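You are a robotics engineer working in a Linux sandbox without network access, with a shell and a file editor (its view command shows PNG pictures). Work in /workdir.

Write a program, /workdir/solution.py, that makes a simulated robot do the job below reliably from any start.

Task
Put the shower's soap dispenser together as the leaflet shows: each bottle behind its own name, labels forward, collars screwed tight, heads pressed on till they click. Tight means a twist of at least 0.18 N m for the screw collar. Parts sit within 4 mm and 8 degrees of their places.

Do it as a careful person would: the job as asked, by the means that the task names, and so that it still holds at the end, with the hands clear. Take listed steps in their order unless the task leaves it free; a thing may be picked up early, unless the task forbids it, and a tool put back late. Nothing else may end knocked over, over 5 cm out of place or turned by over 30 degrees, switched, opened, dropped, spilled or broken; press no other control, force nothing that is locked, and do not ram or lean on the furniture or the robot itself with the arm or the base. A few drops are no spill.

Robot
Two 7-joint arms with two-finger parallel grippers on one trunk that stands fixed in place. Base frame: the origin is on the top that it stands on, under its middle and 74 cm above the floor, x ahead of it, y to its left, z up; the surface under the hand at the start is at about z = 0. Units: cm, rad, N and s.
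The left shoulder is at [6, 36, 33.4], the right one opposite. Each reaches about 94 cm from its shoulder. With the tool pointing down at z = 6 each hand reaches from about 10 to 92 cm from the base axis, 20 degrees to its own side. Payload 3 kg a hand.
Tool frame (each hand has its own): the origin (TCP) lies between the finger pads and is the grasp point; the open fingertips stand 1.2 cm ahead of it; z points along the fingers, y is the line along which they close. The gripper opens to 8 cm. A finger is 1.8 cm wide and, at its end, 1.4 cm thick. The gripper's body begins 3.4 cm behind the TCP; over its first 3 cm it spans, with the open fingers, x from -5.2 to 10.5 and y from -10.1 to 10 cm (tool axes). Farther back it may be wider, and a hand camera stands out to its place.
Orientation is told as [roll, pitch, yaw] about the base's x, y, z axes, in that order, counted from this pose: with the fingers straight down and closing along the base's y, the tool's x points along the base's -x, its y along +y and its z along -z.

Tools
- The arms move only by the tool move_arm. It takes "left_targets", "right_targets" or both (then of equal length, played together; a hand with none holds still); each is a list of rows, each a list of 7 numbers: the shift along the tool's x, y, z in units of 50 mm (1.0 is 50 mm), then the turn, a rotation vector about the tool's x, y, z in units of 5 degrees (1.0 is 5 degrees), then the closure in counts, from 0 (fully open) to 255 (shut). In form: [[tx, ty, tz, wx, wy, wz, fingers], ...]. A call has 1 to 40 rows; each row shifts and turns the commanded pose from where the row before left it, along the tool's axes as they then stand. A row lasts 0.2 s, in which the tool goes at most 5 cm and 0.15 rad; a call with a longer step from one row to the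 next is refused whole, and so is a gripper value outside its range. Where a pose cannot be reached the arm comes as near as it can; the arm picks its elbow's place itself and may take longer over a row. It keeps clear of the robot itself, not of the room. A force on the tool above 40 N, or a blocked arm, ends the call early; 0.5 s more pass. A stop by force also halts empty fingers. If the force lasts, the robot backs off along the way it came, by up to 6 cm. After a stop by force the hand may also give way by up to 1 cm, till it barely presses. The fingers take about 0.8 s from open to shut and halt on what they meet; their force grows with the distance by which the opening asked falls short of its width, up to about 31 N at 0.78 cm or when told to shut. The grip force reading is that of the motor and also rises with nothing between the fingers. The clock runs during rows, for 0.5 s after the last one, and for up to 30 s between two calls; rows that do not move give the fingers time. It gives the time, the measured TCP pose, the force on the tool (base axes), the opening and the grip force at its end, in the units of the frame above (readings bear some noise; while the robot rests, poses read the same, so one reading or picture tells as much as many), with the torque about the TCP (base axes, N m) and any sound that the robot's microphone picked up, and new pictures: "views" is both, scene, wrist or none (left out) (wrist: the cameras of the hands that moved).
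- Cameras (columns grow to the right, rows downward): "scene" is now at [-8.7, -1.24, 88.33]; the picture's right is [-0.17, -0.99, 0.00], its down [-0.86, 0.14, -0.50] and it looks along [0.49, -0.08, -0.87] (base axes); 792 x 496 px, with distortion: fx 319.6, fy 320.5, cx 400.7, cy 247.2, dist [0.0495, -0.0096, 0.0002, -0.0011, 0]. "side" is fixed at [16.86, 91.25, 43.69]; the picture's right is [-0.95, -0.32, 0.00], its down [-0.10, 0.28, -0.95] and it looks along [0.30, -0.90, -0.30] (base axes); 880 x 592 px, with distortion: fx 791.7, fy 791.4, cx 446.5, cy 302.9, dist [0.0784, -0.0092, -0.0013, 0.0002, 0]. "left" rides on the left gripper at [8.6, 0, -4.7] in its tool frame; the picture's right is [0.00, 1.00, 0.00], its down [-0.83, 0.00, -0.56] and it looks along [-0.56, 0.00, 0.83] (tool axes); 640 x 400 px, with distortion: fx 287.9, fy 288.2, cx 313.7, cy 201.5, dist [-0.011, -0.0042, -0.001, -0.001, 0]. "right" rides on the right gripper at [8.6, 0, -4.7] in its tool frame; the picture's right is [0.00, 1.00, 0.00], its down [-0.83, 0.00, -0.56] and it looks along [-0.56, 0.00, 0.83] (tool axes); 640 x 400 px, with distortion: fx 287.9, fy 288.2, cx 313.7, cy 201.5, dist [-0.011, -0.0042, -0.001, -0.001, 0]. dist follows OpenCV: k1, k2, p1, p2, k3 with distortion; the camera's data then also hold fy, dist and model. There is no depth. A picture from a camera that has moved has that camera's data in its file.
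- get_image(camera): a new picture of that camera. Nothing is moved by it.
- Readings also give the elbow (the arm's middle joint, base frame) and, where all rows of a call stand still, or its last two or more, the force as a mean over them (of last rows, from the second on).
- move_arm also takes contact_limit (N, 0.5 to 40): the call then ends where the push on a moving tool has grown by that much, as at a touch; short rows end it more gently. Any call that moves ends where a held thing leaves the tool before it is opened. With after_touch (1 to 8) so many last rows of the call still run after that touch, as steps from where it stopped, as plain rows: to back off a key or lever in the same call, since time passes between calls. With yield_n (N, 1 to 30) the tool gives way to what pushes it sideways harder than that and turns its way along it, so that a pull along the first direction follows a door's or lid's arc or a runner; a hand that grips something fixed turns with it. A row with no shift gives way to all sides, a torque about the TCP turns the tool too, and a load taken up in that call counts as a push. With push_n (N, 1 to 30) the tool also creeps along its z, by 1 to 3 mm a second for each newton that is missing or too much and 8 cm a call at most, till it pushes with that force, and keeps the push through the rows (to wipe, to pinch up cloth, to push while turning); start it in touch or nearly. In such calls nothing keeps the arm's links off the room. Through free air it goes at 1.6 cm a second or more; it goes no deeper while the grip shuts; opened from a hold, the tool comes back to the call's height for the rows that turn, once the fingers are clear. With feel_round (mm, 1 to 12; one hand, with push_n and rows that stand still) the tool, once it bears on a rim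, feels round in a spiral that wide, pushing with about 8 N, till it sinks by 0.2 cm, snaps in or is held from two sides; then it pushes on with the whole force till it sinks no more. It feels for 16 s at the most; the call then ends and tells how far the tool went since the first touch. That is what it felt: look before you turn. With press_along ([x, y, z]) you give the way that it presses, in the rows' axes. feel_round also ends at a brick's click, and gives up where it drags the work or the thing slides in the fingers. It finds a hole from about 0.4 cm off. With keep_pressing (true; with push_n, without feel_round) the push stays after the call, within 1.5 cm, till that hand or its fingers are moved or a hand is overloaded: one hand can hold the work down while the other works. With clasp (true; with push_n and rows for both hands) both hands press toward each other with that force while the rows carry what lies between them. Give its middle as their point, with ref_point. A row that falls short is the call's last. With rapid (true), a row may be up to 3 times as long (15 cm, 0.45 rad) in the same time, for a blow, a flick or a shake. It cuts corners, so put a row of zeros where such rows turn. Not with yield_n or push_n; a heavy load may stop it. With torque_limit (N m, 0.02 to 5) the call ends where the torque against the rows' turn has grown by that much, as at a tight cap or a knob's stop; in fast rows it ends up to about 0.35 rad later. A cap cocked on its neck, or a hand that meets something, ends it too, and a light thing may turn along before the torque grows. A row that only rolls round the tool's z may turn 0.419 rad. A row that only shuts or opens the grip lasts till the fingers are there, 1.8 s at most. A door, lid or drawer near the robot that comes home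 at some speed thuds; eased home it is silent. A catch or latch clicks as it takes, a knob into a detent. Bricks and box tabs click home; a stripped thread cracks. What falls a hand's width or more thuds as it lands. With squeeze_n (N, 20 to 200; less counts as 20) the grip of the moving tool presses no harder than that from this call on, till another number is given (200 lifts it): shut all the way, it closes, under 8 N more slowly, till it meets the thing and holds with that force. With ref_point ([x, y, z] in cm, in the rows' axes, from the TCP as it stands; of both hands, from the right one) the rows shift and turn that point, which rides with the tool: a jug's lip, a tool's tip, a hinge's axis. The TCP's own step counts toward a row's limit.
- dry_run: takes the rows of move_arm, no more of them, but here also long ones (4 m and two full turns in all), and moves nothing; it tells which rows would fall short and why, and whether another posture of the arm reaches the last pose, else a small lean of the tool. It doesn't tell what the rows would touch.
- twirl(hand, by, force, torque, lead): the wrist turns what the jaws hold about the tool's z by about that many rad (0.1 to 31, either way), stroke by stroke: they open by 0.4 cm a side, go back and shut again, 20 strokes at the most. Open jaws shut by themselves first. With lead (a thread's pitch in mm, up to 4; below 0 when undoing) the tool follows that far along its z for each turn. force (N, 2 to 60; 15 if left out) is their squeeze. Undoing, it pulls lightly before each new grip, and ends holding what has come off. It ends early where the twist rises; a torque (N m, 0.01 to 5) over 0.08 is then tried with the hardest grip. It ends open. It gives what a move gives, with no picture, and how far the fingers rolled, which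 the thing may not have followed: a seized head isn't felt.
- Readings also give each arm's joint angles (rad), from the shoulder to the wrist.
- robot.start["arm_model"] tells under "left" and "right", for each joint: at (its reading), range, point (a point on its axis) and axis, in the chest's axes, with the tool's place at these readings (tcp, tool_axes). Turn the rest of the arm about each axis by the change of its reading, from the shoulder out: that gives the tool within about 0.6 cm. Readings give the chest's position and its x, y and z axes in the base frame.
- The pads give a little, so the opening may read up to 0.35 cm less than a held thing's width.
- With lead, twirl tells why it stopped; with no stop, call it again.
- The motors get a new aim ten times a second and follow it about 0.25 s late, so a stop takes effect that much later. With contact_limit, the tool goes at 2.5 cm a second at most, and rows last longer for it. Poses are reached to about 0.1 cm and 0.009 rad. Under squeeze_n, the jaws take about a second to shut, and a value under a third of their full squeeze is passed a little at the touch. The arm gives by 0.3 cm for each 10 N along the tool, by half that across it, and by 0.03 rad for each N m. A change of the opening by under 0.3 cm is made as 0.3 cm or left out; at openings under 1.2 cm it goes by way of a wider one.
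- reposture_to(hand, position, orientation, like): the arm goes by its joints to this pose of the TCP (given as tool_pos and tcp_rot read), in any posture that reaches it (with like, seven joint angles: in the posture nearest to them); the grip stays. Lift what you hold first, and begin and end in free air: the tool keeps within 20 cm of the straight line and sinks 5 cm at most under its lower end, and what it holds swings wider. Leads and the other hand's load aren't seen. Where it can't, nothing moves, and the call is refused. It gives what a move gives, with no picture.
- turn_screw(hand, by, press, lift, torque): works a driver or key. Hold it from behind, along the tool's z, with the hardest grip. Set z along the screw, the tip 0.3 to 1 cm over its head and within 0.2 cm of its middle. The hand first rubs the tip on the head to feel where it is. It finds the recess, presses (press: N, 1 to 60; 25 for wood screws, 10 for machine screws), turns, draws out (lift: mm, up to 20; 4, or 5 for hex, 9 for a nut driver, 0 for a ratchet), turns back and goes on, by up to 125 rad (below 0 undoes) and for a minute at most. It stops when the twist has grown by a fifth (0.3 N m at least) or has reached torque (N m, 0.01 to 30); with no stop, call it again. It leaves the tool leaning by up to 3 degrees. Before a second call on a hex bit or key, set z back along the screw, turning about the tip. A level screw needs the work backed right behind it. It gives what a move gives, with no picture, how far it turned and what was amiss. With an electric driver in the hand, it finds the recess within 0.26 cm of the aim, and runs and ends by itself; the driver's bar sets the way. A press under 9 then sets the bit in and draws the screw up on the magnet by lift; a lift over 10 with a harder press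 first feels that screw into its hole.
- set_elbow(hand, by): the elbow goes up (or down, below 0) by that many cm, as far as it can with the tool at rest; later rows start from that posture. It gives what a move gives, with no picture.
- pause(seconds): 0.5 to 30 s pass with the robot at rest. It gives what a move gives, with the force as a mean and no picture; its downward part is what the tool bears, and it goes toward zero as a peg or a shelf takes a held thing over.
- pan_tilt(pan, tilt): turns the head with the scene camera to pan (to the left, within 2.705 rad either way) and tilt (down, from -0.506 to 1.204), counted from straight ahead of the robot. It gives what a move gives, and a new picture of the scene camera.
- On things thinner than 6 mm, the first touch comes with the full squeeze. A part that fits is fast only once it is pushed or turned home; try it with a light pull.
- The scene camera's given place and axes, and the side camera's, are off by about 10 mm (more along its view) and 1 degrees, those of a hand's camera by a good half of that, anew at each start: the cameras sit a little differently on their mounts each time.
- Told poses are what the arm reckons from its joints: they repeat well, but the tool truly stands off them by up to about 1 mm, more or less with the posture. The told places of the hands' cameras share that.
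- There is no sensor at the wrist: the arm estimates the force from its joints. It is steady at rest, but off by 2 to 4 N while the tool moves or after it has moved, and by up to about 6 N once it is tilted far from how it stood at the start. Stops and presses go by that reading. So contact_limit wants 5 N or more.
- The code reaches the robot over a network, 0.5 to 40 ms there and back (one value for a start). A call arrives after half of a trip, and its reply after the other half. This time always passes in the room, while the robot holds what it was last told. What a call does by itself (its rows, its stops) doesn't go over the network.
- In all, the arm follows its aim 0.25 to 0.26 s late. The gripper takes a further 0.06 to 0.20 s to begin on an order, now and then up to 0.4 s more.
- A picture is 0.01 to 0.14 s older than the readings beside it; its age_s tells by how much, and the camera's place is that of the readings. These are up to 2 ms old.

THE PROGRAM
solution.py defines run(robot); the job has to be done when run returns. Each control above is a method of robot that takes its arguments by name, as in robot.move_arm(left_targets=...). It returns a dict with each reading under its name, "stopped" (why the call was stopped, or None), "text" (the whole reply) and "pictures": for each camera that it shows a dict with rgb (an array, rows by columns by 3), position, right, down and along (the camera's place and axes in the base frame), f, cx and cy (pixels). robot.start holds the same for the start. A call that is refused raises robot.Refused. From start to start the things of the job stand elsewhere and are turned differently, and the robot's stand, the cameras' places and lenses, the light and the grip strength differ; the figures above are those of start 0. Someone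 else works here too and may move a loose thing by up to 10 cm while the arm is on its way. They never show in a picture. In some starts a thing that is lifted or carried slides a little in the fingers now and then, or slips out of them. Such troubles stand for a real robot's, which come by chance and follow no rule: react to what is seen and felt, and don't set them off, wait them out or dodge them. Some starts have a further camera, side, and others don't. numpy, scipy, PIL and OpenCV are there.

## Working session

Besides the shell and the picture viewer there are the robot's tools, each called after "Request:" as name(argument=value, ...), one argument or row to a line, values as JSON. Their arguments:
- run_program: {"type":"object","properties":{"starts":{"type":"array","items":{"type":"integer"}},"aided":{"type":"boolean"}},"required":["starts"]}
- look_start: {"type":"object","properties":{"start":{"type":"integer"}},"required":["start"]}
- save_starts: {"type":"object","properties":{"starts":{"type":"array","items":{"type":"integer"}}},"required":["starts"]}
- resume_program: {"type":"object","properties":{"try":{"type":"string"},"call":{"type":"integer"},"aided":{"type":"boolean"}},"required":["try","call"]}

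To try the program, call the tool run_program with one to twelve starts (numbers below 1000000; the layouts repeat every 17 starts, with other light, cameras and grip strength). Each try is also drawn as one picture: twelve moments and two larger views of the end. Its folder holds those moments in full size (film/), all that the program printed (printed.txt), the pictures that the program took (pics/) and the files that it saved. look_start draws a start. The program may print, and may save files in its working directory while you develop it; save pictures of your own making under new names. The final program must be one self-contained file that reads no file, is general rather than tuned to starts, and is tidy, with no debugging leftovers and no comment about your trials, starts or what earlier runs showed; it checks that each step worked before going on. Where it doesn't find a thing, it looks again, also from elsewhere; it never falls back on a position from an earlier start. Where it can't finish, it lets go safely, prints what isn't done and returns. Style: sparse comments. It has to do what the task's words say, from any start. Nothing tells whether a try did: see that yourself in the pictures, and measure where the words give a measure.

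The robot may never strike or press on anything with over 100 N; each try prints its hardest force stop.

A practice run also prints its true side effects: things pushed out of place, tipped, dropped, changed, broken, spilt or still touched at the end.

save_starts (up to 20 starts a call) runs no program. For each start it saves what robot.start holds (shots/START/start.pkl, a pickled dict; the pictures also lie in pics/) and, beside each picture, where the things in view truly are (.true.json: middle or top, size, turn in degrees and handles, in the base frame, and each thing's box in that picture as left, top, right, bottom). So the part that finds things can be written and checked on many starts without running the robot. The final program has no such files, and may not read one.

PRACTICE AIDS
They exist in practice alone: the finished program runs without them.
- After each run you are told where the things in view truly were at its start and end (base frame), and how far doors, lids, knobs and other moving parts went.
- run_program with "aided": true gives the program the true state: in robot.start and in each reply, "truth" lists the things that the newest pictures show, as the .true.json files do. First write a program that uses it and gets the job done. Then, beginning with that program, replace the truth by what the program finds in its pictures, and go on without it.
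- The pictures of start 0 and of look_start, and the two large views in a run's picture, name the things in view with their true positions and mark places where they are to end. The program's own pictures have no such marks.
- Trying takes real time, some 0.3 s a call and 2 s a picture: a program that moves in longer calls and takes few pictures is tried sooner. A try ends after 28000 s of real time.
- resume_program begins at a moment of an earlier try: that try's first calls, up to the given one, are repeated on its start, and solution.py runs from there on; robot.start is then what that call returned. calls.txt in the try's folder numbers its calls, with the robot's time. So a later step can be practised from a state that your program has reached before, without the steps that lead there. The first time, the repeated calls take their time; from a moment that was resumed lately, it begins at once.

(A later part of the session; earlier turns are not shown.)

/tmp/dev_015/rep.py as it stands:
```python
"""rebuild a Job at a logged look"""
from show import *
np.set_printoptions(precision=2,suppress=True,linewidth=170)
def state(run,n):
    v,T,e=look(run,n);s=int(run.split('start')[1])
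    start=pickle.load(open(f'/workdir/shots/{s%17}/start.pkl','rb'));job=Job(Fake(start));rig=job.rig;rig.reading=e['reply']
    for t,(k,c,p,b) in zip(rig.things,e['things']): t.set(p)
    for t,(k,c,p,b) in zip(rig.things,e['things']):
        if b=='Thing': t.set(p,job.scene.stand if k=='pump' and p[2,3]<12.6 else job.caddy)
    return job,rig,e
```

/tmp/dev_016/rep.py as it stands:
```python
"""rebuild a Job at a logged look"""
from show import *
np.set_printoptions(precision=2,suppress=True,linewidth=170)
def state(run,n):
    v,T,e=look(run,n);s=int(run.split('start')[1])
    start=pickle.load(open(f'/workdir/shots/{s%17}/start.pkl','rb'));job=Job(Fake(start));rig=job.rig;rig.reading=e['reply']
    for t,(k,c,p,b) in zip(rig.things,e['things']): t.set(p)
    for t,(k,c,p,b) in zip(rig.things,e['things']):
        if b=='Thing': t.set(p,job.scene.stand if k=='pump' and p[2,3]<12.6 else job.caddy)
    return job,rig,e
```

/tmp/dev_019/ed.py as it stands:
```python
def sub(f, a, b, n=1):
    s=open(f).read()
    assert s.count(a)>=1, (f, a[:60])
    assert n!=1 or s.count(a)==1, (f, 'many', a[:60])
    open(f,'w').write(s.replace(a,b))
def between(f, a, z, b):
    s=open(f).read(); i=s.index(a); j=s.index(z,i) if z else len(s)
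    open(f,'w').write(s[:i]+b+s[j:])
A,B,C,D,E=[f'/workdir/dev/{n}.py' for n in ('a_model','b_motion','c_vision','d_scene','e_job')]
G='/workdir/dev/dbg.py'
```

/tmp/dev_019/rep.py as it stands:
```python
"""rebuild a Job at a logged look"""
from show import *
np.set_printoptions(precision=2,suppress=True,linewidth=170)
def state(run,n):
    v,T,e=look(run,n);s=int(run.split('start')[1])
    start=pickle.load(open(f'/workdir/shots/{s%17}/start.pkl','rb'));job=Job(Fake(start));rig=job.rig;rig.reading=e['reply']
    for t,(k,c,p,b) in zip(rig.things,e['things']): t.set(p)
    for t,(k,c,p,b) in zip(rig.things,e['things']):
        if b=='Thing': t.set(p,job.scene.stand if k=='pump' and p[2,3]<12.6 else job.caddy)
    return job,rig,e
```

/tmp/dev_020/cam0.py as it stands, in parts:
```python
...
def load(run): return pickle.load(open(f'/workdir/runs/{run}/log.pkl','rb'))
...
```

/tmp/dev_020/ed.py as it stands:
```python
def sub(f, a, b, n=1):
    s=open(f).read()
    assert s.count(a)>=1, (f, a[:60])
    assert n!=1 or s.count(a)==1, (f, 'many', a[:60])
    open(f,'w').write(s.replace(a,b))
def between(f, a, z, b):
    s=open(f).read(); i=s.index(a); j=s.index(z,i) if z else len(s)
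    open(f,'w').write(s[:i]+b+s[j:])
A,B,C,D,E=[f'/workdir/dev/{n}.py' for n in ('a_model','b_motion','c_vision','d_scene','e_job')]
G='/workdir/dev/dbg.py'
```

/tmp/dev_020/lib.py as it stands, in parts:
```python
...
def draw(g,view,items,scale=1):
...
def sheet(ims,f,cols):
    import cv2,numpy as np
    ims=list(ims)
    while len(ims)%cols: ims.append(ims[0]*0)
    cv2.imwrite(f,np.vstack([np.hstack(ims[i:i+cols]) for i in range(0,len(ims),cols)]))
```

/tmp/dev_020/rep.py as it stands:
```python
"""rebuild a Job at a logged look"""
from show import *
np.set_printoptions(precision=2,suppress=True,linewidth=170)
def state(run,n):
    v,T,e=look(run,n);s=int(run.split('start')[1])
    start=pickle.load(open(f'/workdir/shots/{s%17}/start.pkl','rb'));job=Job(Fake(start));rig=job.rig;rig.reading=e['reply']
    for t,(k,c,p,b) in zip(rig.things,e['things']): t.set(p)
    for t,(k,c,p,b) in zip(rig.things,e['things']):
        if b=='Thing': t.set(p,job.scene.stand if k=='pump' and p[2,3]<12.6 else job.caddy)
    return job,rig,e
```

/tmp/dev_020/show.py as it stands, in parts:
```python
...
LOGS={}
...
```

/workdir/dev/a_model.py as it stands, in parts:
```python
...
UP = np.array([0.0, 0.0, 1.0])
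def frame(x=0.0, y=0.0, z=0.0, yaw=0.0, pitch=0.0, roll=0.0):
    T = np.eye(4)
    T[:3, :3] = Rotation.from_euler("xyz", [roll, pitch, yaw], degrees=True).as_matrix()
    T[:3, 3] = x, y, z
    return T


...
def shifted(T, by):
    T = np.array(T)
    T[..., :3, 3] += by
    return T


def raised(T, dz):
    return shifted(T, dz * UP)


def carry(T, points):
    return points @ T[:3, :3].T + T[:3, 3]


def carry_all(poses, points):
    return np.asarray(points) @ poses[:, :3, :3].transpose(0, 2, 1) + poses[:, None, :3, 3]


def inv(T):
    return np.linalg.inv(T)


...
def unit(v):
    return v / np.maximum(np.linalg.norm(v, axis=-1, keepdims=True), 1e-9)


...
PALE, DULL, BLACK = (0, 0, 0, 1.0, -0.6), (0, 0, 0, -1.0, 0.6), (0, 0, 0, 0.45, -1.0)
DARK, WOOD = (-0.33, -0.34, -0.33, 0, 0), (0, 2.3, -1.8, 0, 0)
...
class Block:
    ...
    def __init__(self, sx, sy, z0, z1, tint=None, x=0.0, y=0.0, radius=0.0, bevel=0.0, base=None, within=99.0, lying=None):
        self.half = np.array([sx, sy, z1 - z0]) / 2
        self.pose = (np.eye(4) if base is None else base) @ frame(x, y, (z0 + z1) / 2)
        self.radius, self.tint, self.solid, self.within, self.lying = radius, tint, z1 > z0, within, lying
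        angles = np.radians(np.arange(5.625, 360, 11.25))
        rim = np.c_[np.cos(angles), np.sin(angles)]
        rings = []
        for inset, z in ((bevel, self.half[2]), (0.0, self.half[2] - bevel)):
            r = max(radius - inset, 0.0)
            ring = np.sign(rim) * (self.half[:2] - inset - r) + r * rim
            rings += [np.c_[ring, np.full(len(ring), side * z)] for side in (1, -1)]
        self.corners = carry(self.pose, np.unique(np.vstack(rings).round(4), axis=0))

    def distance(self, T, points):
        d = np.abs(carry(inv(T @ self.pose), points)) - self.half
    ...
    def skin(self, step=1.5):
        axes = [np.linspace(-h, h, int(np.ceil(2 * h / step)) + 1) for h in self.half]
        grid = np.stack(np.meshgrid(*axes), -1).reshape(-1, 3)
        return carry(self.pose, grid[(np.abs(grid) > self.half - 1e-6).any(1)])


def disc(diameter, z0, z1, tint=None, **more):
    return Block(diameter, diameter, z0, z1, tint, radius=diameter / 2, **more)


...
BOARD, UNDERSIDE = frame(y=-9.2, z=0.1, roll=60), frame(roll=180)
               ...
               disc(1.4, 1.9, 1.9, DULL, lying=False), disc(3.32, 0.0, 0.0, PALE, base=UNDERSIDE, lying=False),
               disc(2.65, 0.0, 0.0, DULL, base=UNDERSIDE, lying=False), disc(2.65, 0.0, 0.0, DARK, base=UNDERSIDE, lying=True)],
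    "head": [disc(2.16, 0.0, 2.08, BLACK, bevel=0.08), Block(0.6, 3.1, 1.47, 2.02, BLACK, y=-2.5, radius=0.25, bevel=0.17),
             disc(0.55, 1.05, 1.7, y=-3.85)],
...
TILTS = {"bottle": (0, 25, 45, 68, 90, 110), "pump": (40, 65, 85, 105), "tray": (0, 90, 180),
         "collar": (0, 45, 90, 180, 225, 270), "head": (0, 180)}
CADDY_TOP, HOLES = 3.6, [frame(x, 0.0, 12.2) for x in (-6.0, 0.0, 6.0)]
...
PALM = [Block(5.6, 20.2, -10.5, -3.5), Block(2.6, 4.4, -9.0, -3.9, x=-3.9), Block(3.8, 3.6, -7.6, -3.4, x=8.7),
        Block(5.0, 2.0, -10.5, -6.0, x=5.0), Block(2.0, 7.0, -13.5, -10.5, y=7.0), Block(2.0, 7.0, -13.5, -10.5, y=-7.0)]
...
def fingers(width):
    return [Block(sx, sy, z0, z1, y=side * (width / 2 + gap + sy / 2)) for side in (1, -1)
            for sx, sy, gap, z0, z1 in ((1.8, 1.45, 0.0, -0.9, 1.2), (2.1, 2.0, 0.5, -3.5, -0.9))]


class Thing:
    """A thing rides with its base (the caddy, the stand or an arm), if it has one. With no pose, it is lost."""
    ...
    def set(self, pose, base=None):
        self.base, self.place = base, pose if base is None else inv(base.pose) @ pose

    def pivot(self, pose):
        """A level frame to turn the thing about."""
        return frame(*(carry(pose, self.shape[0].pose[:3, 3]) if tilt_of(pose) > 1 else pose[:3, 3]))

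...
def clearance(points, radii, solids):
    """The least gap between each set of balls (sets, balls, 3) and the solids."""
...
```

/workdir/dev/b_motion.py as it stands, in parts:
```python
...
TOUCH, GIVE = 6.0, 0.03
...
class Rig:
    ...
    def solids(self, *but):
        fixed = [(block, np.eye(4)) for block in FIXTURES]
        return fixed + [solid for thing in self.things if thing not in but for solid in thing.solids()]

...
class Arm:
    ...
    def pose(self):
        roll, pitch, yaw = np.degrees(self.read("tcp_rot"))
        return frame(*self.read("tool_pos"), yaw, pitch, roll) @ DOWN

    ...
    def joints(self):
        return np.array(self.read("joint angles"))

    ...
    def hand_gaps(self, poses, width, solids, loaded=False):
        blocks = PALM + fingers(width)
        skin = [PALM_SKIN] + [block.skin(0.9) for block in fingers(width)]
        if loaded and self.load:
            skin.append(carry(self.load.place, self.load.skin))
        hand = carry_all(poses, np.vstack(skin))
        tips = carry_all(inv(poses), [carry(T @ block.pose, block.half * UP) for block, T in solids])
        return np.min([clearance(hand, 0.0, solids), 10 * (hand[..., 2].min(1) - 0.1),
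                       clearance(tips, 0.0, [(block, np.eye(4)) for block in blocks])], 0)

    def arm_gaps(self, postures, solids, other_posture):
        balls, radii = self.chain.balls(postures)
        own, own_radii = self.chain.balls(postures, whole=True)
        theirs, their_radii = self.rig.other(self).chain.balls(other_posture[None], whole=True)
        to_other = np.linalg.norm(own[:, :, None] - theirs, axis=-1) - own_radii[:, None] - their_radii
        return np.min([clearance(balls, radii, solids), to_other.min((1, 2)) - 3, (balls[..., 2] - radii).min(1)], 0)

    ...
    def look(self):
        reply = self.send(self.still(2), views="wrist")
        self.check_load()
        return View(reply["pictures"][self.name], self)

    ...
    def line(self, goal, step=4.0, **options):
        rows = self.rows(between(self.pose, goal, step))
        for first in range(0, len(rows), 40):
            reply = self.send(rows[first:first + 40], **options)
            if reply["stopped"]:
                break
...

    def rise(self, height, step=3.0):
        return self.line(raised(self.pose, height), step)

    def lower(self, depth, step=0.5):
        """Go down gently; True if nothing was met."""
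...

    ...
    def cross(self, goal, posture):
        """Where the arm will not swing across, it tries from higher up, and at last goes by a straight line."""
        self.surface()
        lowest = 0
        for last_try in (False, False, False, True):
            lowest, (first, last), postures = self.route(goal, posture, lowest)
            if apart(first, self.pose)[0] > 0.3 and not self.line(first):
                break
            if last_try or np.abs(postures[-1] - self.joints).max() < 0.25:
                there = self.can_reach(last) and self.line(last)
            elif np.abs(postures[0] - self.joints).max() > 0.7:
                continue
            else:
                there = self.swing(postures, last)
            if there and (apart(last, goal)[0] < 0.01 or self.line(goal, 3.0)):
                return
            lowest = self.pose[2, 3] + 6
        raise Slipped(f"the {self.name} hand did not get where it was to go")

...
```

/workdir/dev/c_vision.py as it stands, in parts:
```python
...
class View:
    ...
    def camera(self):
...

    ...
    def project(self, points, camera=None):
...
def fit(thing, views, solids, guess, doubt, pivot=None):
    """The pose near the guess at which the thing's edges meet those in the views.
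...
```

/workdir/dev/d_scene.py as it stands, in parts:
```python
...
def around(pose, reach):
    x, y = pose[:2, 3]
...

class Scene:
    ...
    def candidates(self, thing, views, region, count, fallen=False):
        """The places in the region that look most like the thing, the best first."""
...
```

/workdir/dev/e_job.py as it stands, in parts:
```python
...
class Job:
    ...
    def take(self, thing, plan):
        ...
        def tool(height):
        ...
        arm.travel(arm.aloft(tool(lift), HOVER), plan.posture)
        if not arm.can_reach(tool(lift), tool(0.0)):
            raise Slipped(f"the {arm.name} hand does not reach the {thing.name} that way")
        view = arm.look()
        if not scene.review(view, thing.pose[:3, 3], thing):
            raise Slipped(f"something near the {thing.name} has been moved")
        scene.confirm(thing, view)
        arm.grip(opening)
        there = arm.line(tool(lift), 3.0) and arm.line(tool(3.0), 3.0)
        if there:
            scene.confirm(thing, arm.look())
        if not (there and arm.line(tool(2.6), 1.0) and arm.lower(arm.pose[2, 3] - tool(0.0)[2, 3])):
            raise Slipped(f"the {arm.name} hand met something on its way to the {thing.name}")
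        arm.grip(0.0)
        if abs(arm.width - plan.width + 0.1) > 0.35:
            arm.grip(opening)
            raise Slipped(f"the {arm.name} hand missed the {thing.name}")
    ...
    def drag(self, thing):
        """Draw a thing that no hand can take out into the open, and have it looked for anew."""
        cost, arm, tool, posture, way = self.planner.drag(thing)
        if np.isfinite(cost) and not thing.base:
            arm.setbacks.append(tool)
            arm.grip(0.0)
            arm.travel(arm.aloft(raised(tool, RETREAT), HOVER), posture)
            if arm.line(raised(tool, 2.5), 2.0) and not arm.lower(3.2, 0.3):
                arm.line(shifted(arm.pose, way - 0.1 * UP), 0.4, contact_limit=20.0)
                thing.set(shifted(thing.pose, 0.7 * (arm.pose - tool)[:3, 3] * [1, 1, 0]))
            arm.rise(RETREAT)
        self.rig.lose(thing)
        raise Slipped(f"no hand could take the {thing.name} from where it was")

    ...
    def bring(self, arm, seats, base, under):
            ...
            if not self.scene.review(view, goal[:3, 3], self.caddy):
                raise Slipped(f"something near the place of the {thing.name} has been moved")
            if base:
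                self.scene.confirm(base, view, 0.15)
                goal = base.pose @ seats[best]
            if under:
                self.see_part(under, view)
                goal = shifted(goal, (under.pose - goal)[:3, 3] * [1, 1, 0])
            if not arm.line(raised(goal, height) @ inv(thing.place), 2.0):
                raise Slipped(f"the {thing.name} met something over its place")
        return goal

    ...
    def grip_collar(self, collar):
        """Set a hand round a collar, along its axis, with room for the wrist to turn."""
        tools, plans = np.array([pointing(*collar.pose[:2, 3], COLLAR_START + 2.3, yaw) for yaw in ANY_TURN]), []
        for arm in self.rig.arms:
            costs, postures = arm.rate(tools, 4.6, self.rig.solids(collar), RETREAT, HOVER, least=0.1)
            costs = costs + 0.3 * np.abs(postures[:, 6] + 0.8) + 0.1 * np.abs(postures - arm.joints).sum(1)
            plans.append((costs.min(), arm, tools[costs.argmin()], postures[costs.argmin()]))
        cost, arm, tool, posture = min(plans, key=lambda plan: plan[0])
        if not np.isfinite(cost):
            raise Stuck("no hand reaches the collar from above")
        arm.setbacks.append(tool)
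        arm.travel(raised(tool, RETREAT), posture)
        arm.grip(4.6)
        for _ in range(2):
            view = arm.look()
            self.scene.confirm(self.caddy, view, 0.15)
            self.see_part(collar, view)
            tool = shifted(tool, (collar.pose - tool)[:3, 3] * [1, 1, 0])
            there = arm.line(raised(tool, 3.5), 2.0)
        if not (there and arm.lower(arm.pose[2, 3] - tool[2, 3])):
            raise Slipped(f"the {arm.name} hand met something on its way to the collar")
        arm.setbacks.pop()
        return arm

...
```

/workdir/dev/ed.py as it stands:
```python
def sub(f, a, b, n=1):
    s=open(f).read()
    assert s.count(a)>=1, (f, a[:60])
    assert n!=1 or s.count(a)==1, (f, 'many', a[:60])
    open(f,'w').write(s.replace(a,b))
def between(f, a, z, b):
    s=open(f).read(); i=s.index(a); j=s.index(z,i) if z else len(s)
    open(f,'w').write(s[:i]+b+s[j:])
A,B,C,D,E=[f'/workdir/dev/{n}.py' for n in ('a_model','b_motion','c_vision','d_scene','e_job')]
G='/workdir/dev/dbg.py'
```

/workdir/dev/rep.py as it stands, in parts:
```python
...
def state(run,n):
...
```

Request:
resume_program(
  try="020_start7",
  call=315,
  aided=true,
)

```text
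start 7: the program ran to its end; ended at 1959 s after 853 calls; force stops 1, the hardest at 56 N; side effects: none; picture: runs/021_start7/film.png
truly, at the start (base frame, cm): dispenser caddy middle [39.0, 9.7, 1.8], turned 127.0 degrees; drip tray middle [18.8, 11.5, 1.1], turned -84.0 degrees; green dispenser bottle middle [49.6, 43.1, 6.1], turned -100.0 degrees; dip pump middle [44.6, -10.3, 8.8], turned -73.0 degrees; orange dispenser bottle middle [26.0, 28.9, 6.1], turned -138.0 degrees; dip pump middle [46.4, -16.0, 8.8], turned -73.0 degrees; blue dispenser bottle middle [50.7, 33.4, 6.1], turned -139.0 degrees; dip pump middle [48.2, -21.8, 8.8], turned -73.0 degrees; screw collar middle [35.0, -8.0, 1.0], turned 85.0 degrees; pump head middle [15.9, -3.2, 1.1], turned -90.0 degrees; screw collar middle [35.6, -15.8, 1.0], turned -38.0 degrees; pump head middle [28.5, -15.5, 1.1], turned -61.0 degrees; screw collar middle [34.2, -24.6, 1.0], turned 28.0 degrees; pump head middle [13.7, -9.3, 1.1], turned -61.0 degrees; leaflet middle [67.7, 39.1, 13.3], turned -94.0 degrees; pump stand middle [46.4, -16.0, 6.1], turned -73.0 degrees
truly, at the end (base frame, cm): dispenser caddy middle [39.0, 9.7, 1.8], turned 127.0 degrees; drip tray middle [41.8, 11.7, 3.9], turned -53.0 degrees; green dispenser bottle middle [49.6, 43.1, 6.1], turned -100.0 degrees; dip pump middle [44.6, -10.3, 8.8], turned -73.0 degrees; orange dispenser bottle middle [26.0, 28.9, 6.1], turned -138.0 degrees; dip pump middle [31.9, 14.3, 9.8], turned -77.0 degrees; blue dispenser bottle middle [32.0, 14.3, 7.1], turned 127.0 degrees; dip pump middle [44.6, 34.2, 0.9], turned 106.0 degrees; screw collar middle [38.3, -39.4, 1.0], turned -165.0 degrees; pump head middle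 [15.9, -3.2, 1.1], turned -90.0 degrees; screw collar middle [35.6, -15.8, 1.0], turned -38.0 degrees; pump head middle [28.5, -15.5, 1.1], turned -61.0 degrees; screw collar middle [34.2, -24.6, 1.0], turned 28.0 degrees; pump head middle [13.7, -9.3, 1.1], turned -61.0 degrees
/workdir/dev/dbg.py:15: RuntimeWarning: invalid value encountered in arccos
  return f"err {d[0]:.2f} {d[1]:.2f} {d[2]:.2f} yaw {y:.1f} tilt {t.tilt}/{np.degrees(np.arccos(min(1,pose[2,2]))):.1f}"
Not done: putting the collar in its place, and what comes after it; it fails again and again
```

```bash
cd /workdir && grep -E "PRINT|FOUND|> take|> drag|> release|stopped: +row|OFF|REFUSED" runs/021_start7/log.txt | cut -c1-175 | head -70; grep "> search" runs/021_start7/log.txt | sed 's/.*\[(/(/' | cut -c1-60 | uniq | head -30
```

```text
[ 596.9 c11]   FOUND collar centre [39.3 -5.8  1. ] tilt 180
[ 596.9 c11] > drag collar [39.3 -5.8  1.9]
[ 617.5 c17]    move_arm left stopped:  row 9 (left hand): TOUCH heard: None [38.48, -6.23, 3.46] [-2.2, -0.6, -1.6] 0.0
[ 622.8 c19] PRINT no hand could take the collar from where it was
[ 643.0 c33]   FOUND collar centre [38.8 -5.8  1. ] tilt 180
[ 643.0 c33] > drag collar [38.8 -5.8  1.9]
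[ 670.7 c41]    move_arm right stopped:  row 10 (right hand): TOUCH heard: None [38.68, -5.49, 3.28] [0.0, 1.9, 0.2] 0.0
[ 676.0 c43] PRINT no hand could take the collar from where it was
[ 697.1 c57]   FOUND collar centre [38.8 -5.8  1. ] tilt 180
[ 697.1 c57] > drag collar [38.8 -5.8  1.9]
[ 727.6 c66]    move_arm left stopped:  row 9 (left hand): TOUCH heard: None [38.18, -5.62, 3.44] [-0.3, -0.7, 0.1] 0.0
[ 732.7 c68] PRINT no hand could take the collar from where it was
[ 754.7 c82]   FOUND collar centre [38.8 -5.8  1. ] tilt 180
[ 754.7 c82] > drag collar [38.8 -5.8  1.9]
[ 767.1 c83] PRINT no clear way for the left arm
[ 767.1 c83] > drag collar [38.8 -5.8  1.9]
[ 783.0 c89]    move_arm left stopped:  row 9 (left hand): TOUCH heard: None [38.27, -6.22, 3.49] [-3.1, -2.2, 1.7] 0.0
[ 788.2 c91] PRINT no hand could take the collar from where it was
[ 808.6 c105]   FOUND collar centre [38.  -5.8  1. ] tilt 180
[ 808.6 c105] > drag collar [38.  -5.8  1.9]
[ 837.4 c112]    move_arm right stopped:  row 5 (right hand): the force on the tool passed its limit at 56 N (the readings are from heard: None [37.73, -5.63, 6.43] [-2.0, 1.9
[ 838.5 c113] PRINT no hand could take the collar from where it was
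[ 857.6 c126]   FOUND collar centre [37.9 -5.8  1. ] tilt 180
[ 857.6 c126] > take collar right cost 43.2 at [37.9 -5.8  1.9] lean 45 tilt 180 rel -135 w 3.35 direct False
[ 878.5 c135] PRINT the collar is not where it was
[ 900.7 c150]   FOUND collar centre [37.9 -5.8  1. ] tilt 180
[ 900.7 c150] > take collar left cost 47.3 at [37.9 -5.8  1.9] lean 45 tilt 180 rel -135 w 3.35 direct False
[ 956.5 c177]    move_arm left stopped:  row 8 (left hand): TOUCH heard: None [58.78, -5.79, 2.45] [-0.1, -0.2, -1.3] 3.29
[ 957.4 c178] > release tcp z 2.45 over seat 0.42 tilt 110 floor 0.0
[ 960.2 c180] PRINT the collar has been put down, to be taken anew
[ 976.2 c189]   FOUND collar centre [56.9 -6.   1.1] tilt 179
[ 976.2 c189] > take collar right cost 34.4 at [56.9 -6.   2. ] lean 26 tilt 179 rel 153 w 3.35 direct False
[1026.2 c215]    move_arm right stopped:  row 8 (right hand): TOUCH heard: None [37.79, -39.29, 2.36] [-0.5, -2.7, 0.9] 3.35
[1027.2 c216] > release tcp z 2.36 over seat 0.06 tilt 110 floor 0.1
[1029.2 c218] PRINT the collar has been put down, to be taken anew
[1047.3 c229]   FOUND collar centre [ 38.  -37.6   1.7] tilt 90
[1047.3 c229] > take collar right cost 4.2 at [ 37.1 -37.3   1.7] lean 45 tilt 90 rel -45 w 3.35 direct True
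[1087.5 c252]    move_arm right stopped:  row 7 (right hand): TOUCH heard: None [31.94, 14.14, 17.38] [-2.0, 0.0, -0.6] 3.35
[1094.4 c257]    move_arm right stopped:  row 5 (right hand): TOUCH heard: None [32.03, 14.22, 14.35] [-2.0, -0.4, -0.5] 3.35
[1099.6 c261]    move_arm right stopped:  row 7 (right hand): TOUCH heard: None [31.91, 13.95, 14.41] [-2.7, -0.7, 0.6] 3.35
[1104.8 c265]    move_arm right stopped:  row 7 (right hand): TOUCH heard: None [31.96, 14.25, 14.38] [-2.0, -1.3, -0.3] 3.35
[1110.0 c269]    move_arm right stopped:  row 7 (right hand): TOUCH heard: None [31.94, 13.92, 14.4] [-0.8, -1.5, 2.0] 3.35
[1115.1 c273]    move_arm right stopped:  row 7 (right hand): TOUCH heard: None [31.79, 14.11, 14.38] [-0.7, -2.7, 2.6] 3.34
[1120.5 c277]    move_arm right stopped:  row 7 (right hand): TOUCH heard: None [32.06, 13.99, 14.36] [-1.2, -1.4, 0.5] 3.34
[1125.7 c281]    move_arm right stopped:  row 7 (right hand): TOUCH heard: None [31.97, 14.04, 14.39] [-3.2, -1.2, 0.2] 3.34
[1130.9 c285]    move_arm right stopped:  row 7 (right hand): TOUCH heard: None [32.19, 14.22, 14.38] [-1.7, -1.6, -0.3] 3.34
[1136.1 c289]    move_arm right stopped:  row 6 (right hand): TOUCH heard: None [31.73, 13.9, 14.45] [-1.4, -1.1, 0.7] 3.34
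[1141.3 c293]    move_arm right stopped:  row 7 (right hand): TOUCH heard: None [31.89, 14.35, 14.39] [-2.3, -2.1, -0.2] 3.34
[1146.5 c297]    move_arm right stopped:  row 7 (right hand): TOUCH heard: None [31.99, 13.84, 14.42] [-1.6, -2.2, 2.9] 3.34
[1151.7 c301]    move_arm right stopped:  row 7 (right hand): TOUCH heard: None [31.74, 14.17, 14.38] [-2.2, 0.0, 1.0] 3.34
[1156.9 c305]    move_arm right stopped:  row 7 (right hand): TOUCH heard: None [32.17, 13.95, 14.4] [-2.1, -0.6, 0.8] 3.34
[1159.5 c307] PRINT the collar does not go into its place
[1175.0 c318]    move_arm right stopped:  row 7 (right hand): TOUCH heard: None [31.86, 14.26, 17.35] [-1.9, -4.1, 1.4] 3.34
[1182.0 c323]    move_arm right stopped:  row 6 (right hand): TOUCH heard: None [32.05, 14.35, 14.41] [-1.3, -4.4, 0.9] 3.34
[1187.2 c327]    move_arm right stopped:  row 7 (right hand): TOUCH heard: None [31.79, 14.39, 14.4] [-0.3, -3.6, 1.9] 3.34
[1192.4 c331]    move_arm right stopped:  row 7 (right hand): TOUCH heard: None [32.02, 14.43, 14.36] [-0.8, -2.6, -0.3] 3.34
[1197.7 c335]    move_arm right stopped:  row 7 (right hand): TOUCH heard: None [31.85, 14.27, 14.37] [-0.4, -4.8, 0.1] 3.34
[1202.8 c339]    move_arm right stopped:  row 7 (right hand): TOUCH heard: None [31.94, 14.43, 14.37] [-1.6, -3.5, -1.7] 3.34
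[1208.0 c343]    move_arm right stopped:  row 7 (right hand): TOUCH heard: None [31.88, 14.19, 14.36] [-1.0, -5.8, 0.3] 3.34
[1213.2 c347]    move_arm right stopped:  row 7 (right hand): TOUCH heard: None [31.95, 14.32, 14.36] [0.5, -4.3, 0.6] 3.34
[1218.3 c351]    move_arm right stopped:  row 7 (right hand): TOUCH heard: None [32.2, 14.22, 14.36] [-0.8, -3.9, 1.2] 3.34
[1223.6 c355]    move_arm right stopped:  row 7 (right hand): TOUCH heard: None [31.71, 14.47, 14.4] [1.3, -4.3, 0.8] 3.34
[1228.8 c359]    move_arm right stopped:  row 7 (right hand): TOUCH heard: None [32.17, 14.49, 14.39] [-1.0, -4.9, 0.7] 3.34
[1234.3 c363]    move_arm right stopped:  row 7 (right hand): TOUCH heard: None [31.68, 14.19, 14.41] [-1.3, -3.5, 0.9] 3.34
[1239.3 c367]    move_arm right stopped:  row 6 (right hand): TOUCH heard: None [31.93, 14.55, 14.42] [-1.5, -7.1, -1.1] 3.34
[1244.6 c371]    move_arm right stopped:  row 7 (right hand): TOUCH heard: None [31.92, 14.05, 14.38] [-2.2, -5.6, 1.8] 3.34
[1247.2 c373] PRINT the collar does not go into its place
[1266.2 c385]    move_arm right stopped:  row 6 (right hand): TOUCH heard: None [32.1, 14.17, 14.37] [-1.8, 1.6, 0.5] 3.34
[1271.4 c389]    move_arm right stopped:  row 7 (right hand): TOUCH heard: None [32.06, 14.31, 14.38] [-2.8, 1.0, 0.5] 3.34
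[1276.5 c393]    move_arm right stopped:  row 7 (right hand): TOUCH heard: None [32.07, 14.07, 14.37] [-1.4, 0.1, -0.7] 3.34
[ 596.9 c11] > search 3 views ['collar'][]
('screw collar', [38.7, -5.8, 1.0], 176.0, 180), ('screw col
('screw collar', [38.8, -5.8, 1.0], 179.0, 180), ('screw col
('screw collar', [37.9, -5.8, 1.0], 180.0, 180), ('screw col
('screw collar', [58.3, -5.8, 1.7], 176.0, 145), ('screw col
('screw collar', [38.0, -37.8, 1.7], 78.0, 90), ('screw coll
('screw collar', [38.1, -39.2, 1.0], -152.0, 180), ('screw c
('screw collar', [37.9, -38.5, 1.7], 93.0, 90), ('screw coll
```

```bash
cd /workdir/dev && python t40.py 021_start7:38,-37.8,1.7:218:6 021_start7:37.9,-38.5,1.7:560:6 020_start3:25.6,23.5,1.7:313:6 020_start14:31.1,5.1,1.7:284:6; sed -n '/c106\]/,/c113\]/p;/c105\] > drag/,/c113/p' ../runs/021_start7/log.txt | cut -c1-300
```

```text
[ 808.6 c105] > drag collar [38.  -5.8  1.9]
[ 837.4 c112]    move_arm right stopped:  row 5 (right hand): the force on the tool passed its limit at 56 N (the readings are from heard: None [37.73, -5.63, 6.43] [-2.0, 1.9, -2.1] 0.01
[ 838.5 c113] > lose collar [38.  -5.8  1.9]
```

View /workdir/v/a.png

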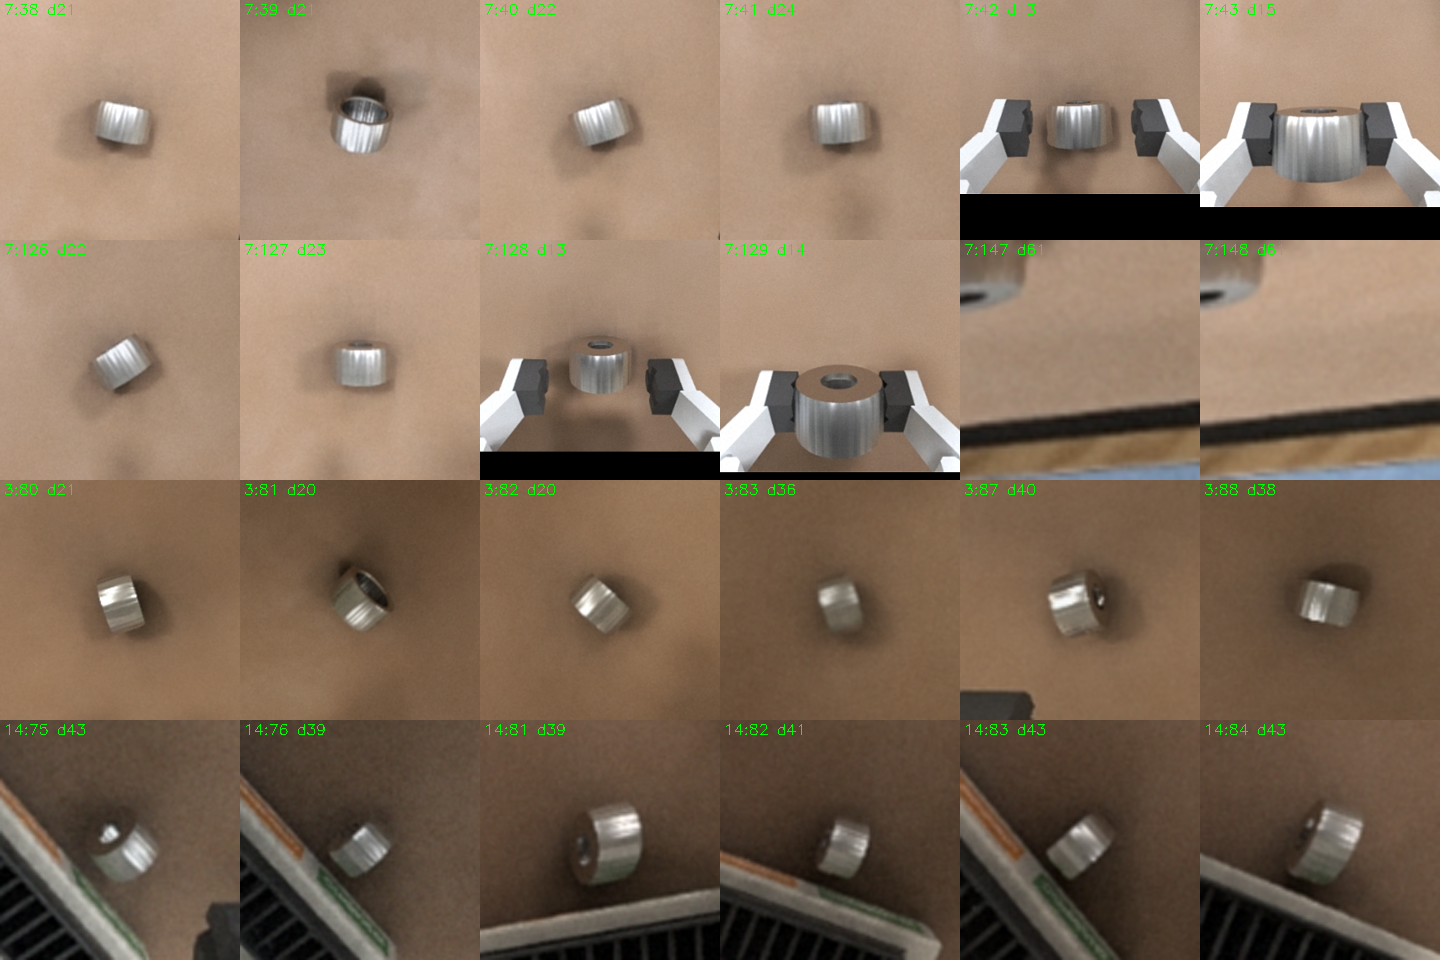

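```bash
cd /workdir && grep -nE " 83[0-9]\.[0-9] s" runs/021_start7/calls.txt; cat > solution.py <<'EOF'
import pickle
def run(robot):
    pickle.dump({k:v for k,v in robot.start.items() if k!='pictures'},open('r.pkl','wb'))
    print(robot.start['text'][:420])
    robot.get_image(camera='scene');robot.get_image(camera='right')
    try: robot.get_image(camera='side')
    except Exception as e: print(e)
EOF
```

```text
424:424 831.5 s reposture_to
425:425 834.5 s reposture_to
426:426 835.6 s move_arm
427:427 837.4 s move_arm
428:428 838.5 s move_arm
429:429 839.6 s move_arm
```

Request:
resume_program(
  try="021_start7",
  call=427,
)

```text
start 7: the program ran to its end; ended at 838 s after 3 calls; force stops 1, the hardest at 56 N; side effects: none; picture: runs/022_start7/film.png
truly, at the start (base frame, cm): dispenser caddy middle [39.0, 9.7, 1.8], turned 127.0 degrees; drip tray middle [18.8, 11.5, 1.1], turned -84.0 degrees; green dispenser bottle middle [49.6, 43.1, 6.1], turned -100.0 degrees; dip pump middle [44.6, -10.3, 8.8], turned -73.0 degrees; orange dispenser bottle middle [26.0, 28.9, 6.1], turned -138.0 degrees; dip pump middle [46.4, -16.0, 8.8], turned -73.0 degrees; blue dispenser bottle middle [50.7, 33.4, 6.1], turned -139.0 degrees; dip pump middle [48.2, -21.8, 8.8], turned -73.0 degrees; screw collar middle [35.0, -8.0, 1.0], turned 85.0 degrees; pump head middle [15.9, -3.2, 1.1], turned -90.0 degrees; screw collar middle [35.6, -15.8, 1.0], turned -38.0 degrees; pump head middle [28.5, -15.5, 1.1], turned -61.0 degrees; screw collar middle [34.2, -24.6, 1.0], turned 28.0 degrees; pump head middle [13.7, -9.3, 1.1], turned -61.0 degrees; leaflet middle [67.7, 39.1, 13.3], turned -94.0 degrees; pump stand middle [46.4, -16.0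, 6.1], turned -73.0 degrees
truly, at the end (base frame, cm): dispenser caddy middle [39.0, 9.7, 1.8], turned 127.0 degrees; drip tray middle [41.8, 11.7, 3.9], turned -53.0 degrees; green dispenser bottle middle [49.6, 43.1, 6.1], turned -100.0 degrees; dip pump middle [44.6, -10.3, 8.8], turned -73.0 degrees; orange dispenser bottle middle [26.0, 28.9, 6.1], turned -138.0 degrees; dip pump middle [32.2, 14.3, 9.8], turned -37.0 degrees; blue dispenser bottle middle [32.1, 14.2, 7.1], turned 128.0 degrees; dip pump middle [44.6, 34.2, 0.9], turned 106.0 degrees; screw collar middle [37.9, -5.8, 1.0], turned 180.0 degrees; pump head middle [15.9, -3.2, 1.1], turned -90.0 degrees; screw collar middle [35.6, -15.8, 1.0], turned -38.0 degrees; pump head middle [28.5, -15.5, 1.1], turned -61.0 degrees; screw collar middle [34.2, -24.6, 1.0], turned 28.0 degrees; pump head middle [13.7, -9.3, 1.1], turned -61.0 degrees; pump stand middle [46.4, -16.1, 6.1], turned -73.0 degrees
time_s: 837.4
left_tool_pos: [20.12, 88.01, 44.97]
left_tcp_rot: [0.0, 0.003, 1.311]
left_contact_force: [0.3, -0.3, 0.7]
left_torque: [0.07, 0.16, -0.04]
left_width: 8.0
left_grip_force: 0.0
left_joint angles: [-1.176, -0.075, -0.126, 1.854, -0.01, 1.367, 0.012]
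left_elbow: [7.28, 41.69, 65.5]
right_tool_pos: [37.76, -5.63, 6.42]
right_tcp_rot: [-0.003, -0.262, -0.524]
right_contact_force: [-2.0, 1.9, -2.1]
right_to
```

```bash
cd /workdir/dev && ls ../runs/022_start7/pics; cat > t47.py <<'EOF'
from rep import *
run='021_start7';look(run,0);n=[i for i,e in enumerate(LOGS[run]) if e['call']>=105][0];job,rig,e=state(run,n)
rig.reading=pickle.load(open('/workdir/runs/022_start7/r.pkl','rb'));arm=rig.arms[1];print(arm.pose,arm.joints)
for dz in (0,-.5,-1,-3.3):
  P=raised(arm.pose,dz)[None]
  print(dz,[(t.name,arm.hand_gaps(P,0.,t.solids()).round(2)) for t in rig.things if t.pose is not None and arm.hand_gaps(P,0.,t.solids())<3])
print([(t.name,arm.arm_gaps(arm.joints[None],t.solids(),rig.arms[0].joints)) for t in rig.things if t.name in('stand',)])
for b in PALM+fingers(0.): 
    pts=carry(arm.pose,b.skin(.3));c=clearance(pts[:,None],0.,job.scene.stand.solids());print(b.half*2,b.pose[:3,3],c.min().round(2),carry(inv(arm.pose),pts[c.argmin()]))
print(carry(inv(arm.pose)@job.scene.stand.pose,np.array([(x,y,12.2) for x in(-10,10) for y in(-2.2,2.2)])))
EOF
python t47.py
```

```text
482_scene.json
482_scene.png
483_right.json
483_right.png
484_side.json
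484_side.png
[[-0.84  0.5   0.22 37.76]
 [ 0.48  0.87 -0.13 -5.63]
 [-0.26 -0.   -0.97  6.42]
 [ 0.    0.    0.    1.  ]] [ 0.73  0.28  0.01  2.55 -0.84  0.34  2.06]
0 [('caddy', array([2.78])), ('stand', array([0.14]))]
-0.5 [('caddy', array([2.47])), ('stand', array([0.14]))]
-1 [('caddy', array([2.22])), ('stand', array([0.14]))]
-3.3 [('caddy', array([1.37])), ('stand', array([0.14])), ('tray', array([2.92]))]
[('stand', array([5.7]))]
[ 5.6 20.2  7. ] [ 0.  0. -7.] 1.99 [-2.8  0.3 -3.5]
[2.6 4.4 5.1] [-3.9   0.   -6.45] -0.13 [-5.2   0.44 -3.9 ]
[3.8 3.6 4.2] [ 8.7  0.  -5.5] 11.24 [ 6.8  0.3 -3.4]
[5.  2.  4.5] [ 5.    0.   -8.25] 7.76 [ 2.5   0.43 -6.  ]
[2. 7. 3.] [  0.   7. -12.] 7.86 [ -1.    3.5 -10.5]
[2. 7. 3.] [  0.  -7. -12.] 8.2 [ -1.   -3.5 -10.5]
[1.8  1.45 2.1 ] [0.   0.72 0.15] 2.61 [-0.9   0.29  1.2 ]
[2.1 2.  2.6] [ 0.   1.5 -2.2] 3.01 [-1.05  0.5  -0.9 ]
[1.8  1.45 2.1 ] [ 0.   -0.72  0.15] 2.64 [-0.9 -0.   1.2]
[2.1 2.  2.6] [ 0.  -1.5 -2.2] 3.14 [-1.05 -0.5  -0.9 ]
[[-22.24  -9.92   0.01]
 [-19.36 -13.16  -0.75]
 [ -8.04   3.63  -3.84]
 [ -5.16   0.39  -4.6 ]]
```

```bash
cd /workdir/dev && cat > /tmp/e5.py <<'EOF'
import sys; sys.path.insert(0,'/workdir/dev')
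from ed import *
sub(B,'''        tips = carry_all(inv(poses), [carry(T @ block.pose, block.half * UP) for block, T in solids])
''','''        tips = carry_all(inv(poses), np.vstack([carry(T, block.tips) for block, T in solids]))
''')
sub(A,'''        self.corners = carry(self.pose, np.unique(np.vstack(rings).round(4), axis=0))
''','''        self.corners = carry(self.pose, np.unique(np.vstack(rings).round(4), axis=0))
        self.tips = carry(self.pose, self.half * (UP[None] if radius > 0.5 else list(product((1, -1), (1, -1), [1]))))
''')
sub(B,'''    def rise(self, height''','''    def approach(self, goal):
        """Go straight there; slowly and ready to stop where the hand passes close by something."""
        gaps = self.hand_gaps(between(self.pose, goal, 1.0), self.width, self.rig.solids(self.load))
        return self.line(goal, 2.5) if gaps.min() > 0.8 else self.line(goal, 0.5, contact_limit=2 * TOUCH)

    def rise(self, height''')
sub(B,"< 0.01 or self.line(goal, 3.0)):","< 0.01 or self.approach(goal)):")
sub(E,"there = arm.line(tool(lift), 3.0) and arm.line(tool(3.0), 3.0)","there = arm.approach(tool(lift)) and arm.approach(tool(3.0))")
sub(E,"if not arm.line(raised(goal, height) @ inv(thing.place), 2.0):","if not arm.approach(raised(goal, height) @ inv(thing.place)):")
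sub(E,"there = arm.line(raised(tool, 3.5), 2.0)","there = arm.approach(raised(tool, 3.5))")
sub(E,'''            if arm.line(raised(tool, 2.5), 2.0) and not arm.lower(3.2, 0.3):
                arm.line(shifted(arm.pose, way - 0.1 * UP), 0.4, contact_limit=20.0)
''','''            if arm.approach(raised(tool, 2.5)) and not arm.lower(3.2, 0.3):
                arm.line(shifted(arm.pose, way), 0.25, push_n=8.0, press_along=(-arm.pose[2, :3]).tolist())
''')
sub(A,'''               disc(2.65, 0.0, 0.0, DULL, base=UNDERSIDE, lying=False), disc(2.65, 0.0, 0.0, DARK, base=UNDERSIDE, lying=True)],
''','''               disc(2.65, 0.0, 0.0, DULL, base=UNDERSIDE, lying=False)],
    "mouth": [disc(2.65, 0.0, 0.0, DARK, base=UNDERSIDE)],
''')
sub(A,'"collar": (0, 45, 90, 180, 225, 270)','"collar": (0, 45, 90, 135, 180)')
EOF
python /tmp/e5.py; cat > t48.py <<'EOF'
from rep import *
# true wheel poses: centre, and the direction of the collar's top
def wheel(run,n,c):
    job,rig,e=state(run,n);sc=job.scene;th=min(sc.collars,key=lambda t:0 if t.pose is None else np.linalg.norm(t.pose[:3,3]-c));th.set(None)
    return job,rig,th
ims=[]
for run,ns,c in (('021_start7',(38,39,40,41,42,43),(38,-37.8,1.7)),('021_start7',(126,127,128),(37.9,-38.5,1.7)),('020_start3',(80,81,82,83,87,88),(25.6,23.5,1.7)),('020_start14',(75,76,81,82,83,84),(31.1,5.1,1.7))):
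    job,rig,th=wheel(run,ns[0],np.array(c));vs=[look(run,n)[0] for n in ns];use=vs[:3] if '7' in run else vs
    f=job.scene.candidates(th,use,around(frame(*c),6),3,True);print(run,[(round(x.score,2),x.seen,th.pivot(x.pose)[:3,3].round(1),x.pose[:3,2].round(2)) for x in f[:2]])
    if not f: continue
    for way in (f[0].pose,f[0].pose@frame(z=1.9,roll=180)):
        out=[]
        for n,v in zip(ns,vs):
            fa=unit(carry(inv(way),v.camera[:3,3]))[2]
            if fa<-.3:
                r=[]
                for tint in (DARK,DULL,BLACK):
                    m=Thing('mouth');m.shape=[disc(2.65,0,0,tint,base=UNDERSIDE)]
                    r.append(round(fit(m,[v],rig.solids(th),way,(.15,.15,.1,0,0,0),way).score,2))
                out.append((n,round(-fa,2),*map(float,r)))
        print('   mouth toward',-way[:3,2].round(2),out)
EOF
python t48.py 2>&1 | sed 's/np.float64//g; s/array//g'
```

```text
021_start7 [((0.52), 140, ([ 38. , -37.6,   1.7]), ([ 0.96, -0.27,  0.  ]))]
   mouth toward [-0.96  0.27 -0.  ] []
   mouth toward [ 0.96 -0.27  0.  ] [(39, (0.47), 0.31, 0.13, 0.27)]
021_start7 []
020_start3 [((0.56), 228, ([25.8, 23.4,  1.7]), ([ 0.26, -0.96,  0.  ])), ((0.52), 228, ([25.7, 23.4,  1.6]), ([ 0.27, -0.96,  0.  ]))]
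   mouth toward [-0.26  0.96 -0.  ] [(87, (0.31), 0.51, 0.46, 0.44)]
   mouth toward [ 0.26 -0.96  0.  ] [(81, (0.31), 0.8, 0.75, 0.79)]
020_start14 [((0.82), 171, ([31.3,  5.1,  1.7]), ([-0.15,  0.99,  0.  ])), ((0.75), 171, ([31.3,  5.1,  1.7]), ([-0.17,  0.99,  0.  ]))]
   mouth toward [ 0.15 -0.99 -0.  ] [(75, (0.54), 0.25, 0.24, 0.18), (81, (0.39), 0.29, 0.31, 0.25)]
   mouth toward [-0.15  0.99  0.  ] []
```

```bash
cd /workdir/dev && cat > t49.py <<'EOF'
from rep import *
import lib
ims=[]
for run,ns,c,yaw in (('021_start7',(38,39,40,41,42),(38,-37.8,1.7),74),('021_start7',(125,126,127,128),(37.9,-38.5,1.7),93),('020_start3',(80,81,82,83,87),(25.6,23.5,1.7),15),('020_start14',(75,76,81,82),(31.1,5.1,1.7),9)):
    job,rig,e=state(run,ns[0]);th=min(job.scene.collars,key=lambda t:0 if t.pose is None else np.linalg.norm(t.pose[:3,3]-c));th.set(None)
    vs=[look(run,n)[0] for n in ns];guess=frame(*c,yaw)@frame(roll=90)@frame(z=-.95)
    f=fit(th,vs,rig.solids(th),guess,(.5,.5,0,0,0,10));print(run,round(f.score,2),th.pivot(f.pose)[:3,3],[round(fit(th,[v],rig.solids(th),f.pose,(.2,.2,0,0,0,3)).score,2) for v in vs])
    row=[]
    for v in vs:
        px=v.project(np.array(c,float));d=np.linalg.norm(v.camera[:3,3]-c);w=int(288*3.5/d)*4
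        im=cv2.copyMakeBorder(draw(globals(),v,[(th,f.pose,rig.solids(th))],4),800,800,800,800,cv2.BORDER_CONSTANT);x,y=(px*4).astype(int)+800
        row.append(cv2.resize(im[y-w:y+w,x-w:x+w],(240,240),interpolation=cv2.INTER_AREA))
    ims+=row+[row[0]*0]*(5-len(row))
sheet(ims,'/workdir/v/a.png',5)
EOF
python t49.py 2>&1 | sed 's/np.float64//g; s/array//g'
```

```text
021_start7 0.48 [ 37.97 -37.81   1.7 ] [(0.59), (0.47), (0.57), (0.61), (0.52)]
021_start7 0.52 [ 37.88 -38.61   1.7 ] [(0.52), (0.55), (0.59), (0.54)]
020_start3 0.54 [25.71 23.44  1.7 ] [(0.66), (0.61), (0.57), (0.57), (0.59)]
020_start14 0.79 [31.23  5.1   1.7 ] [(0.68), (0.74), (0.9), (0.82)]
```

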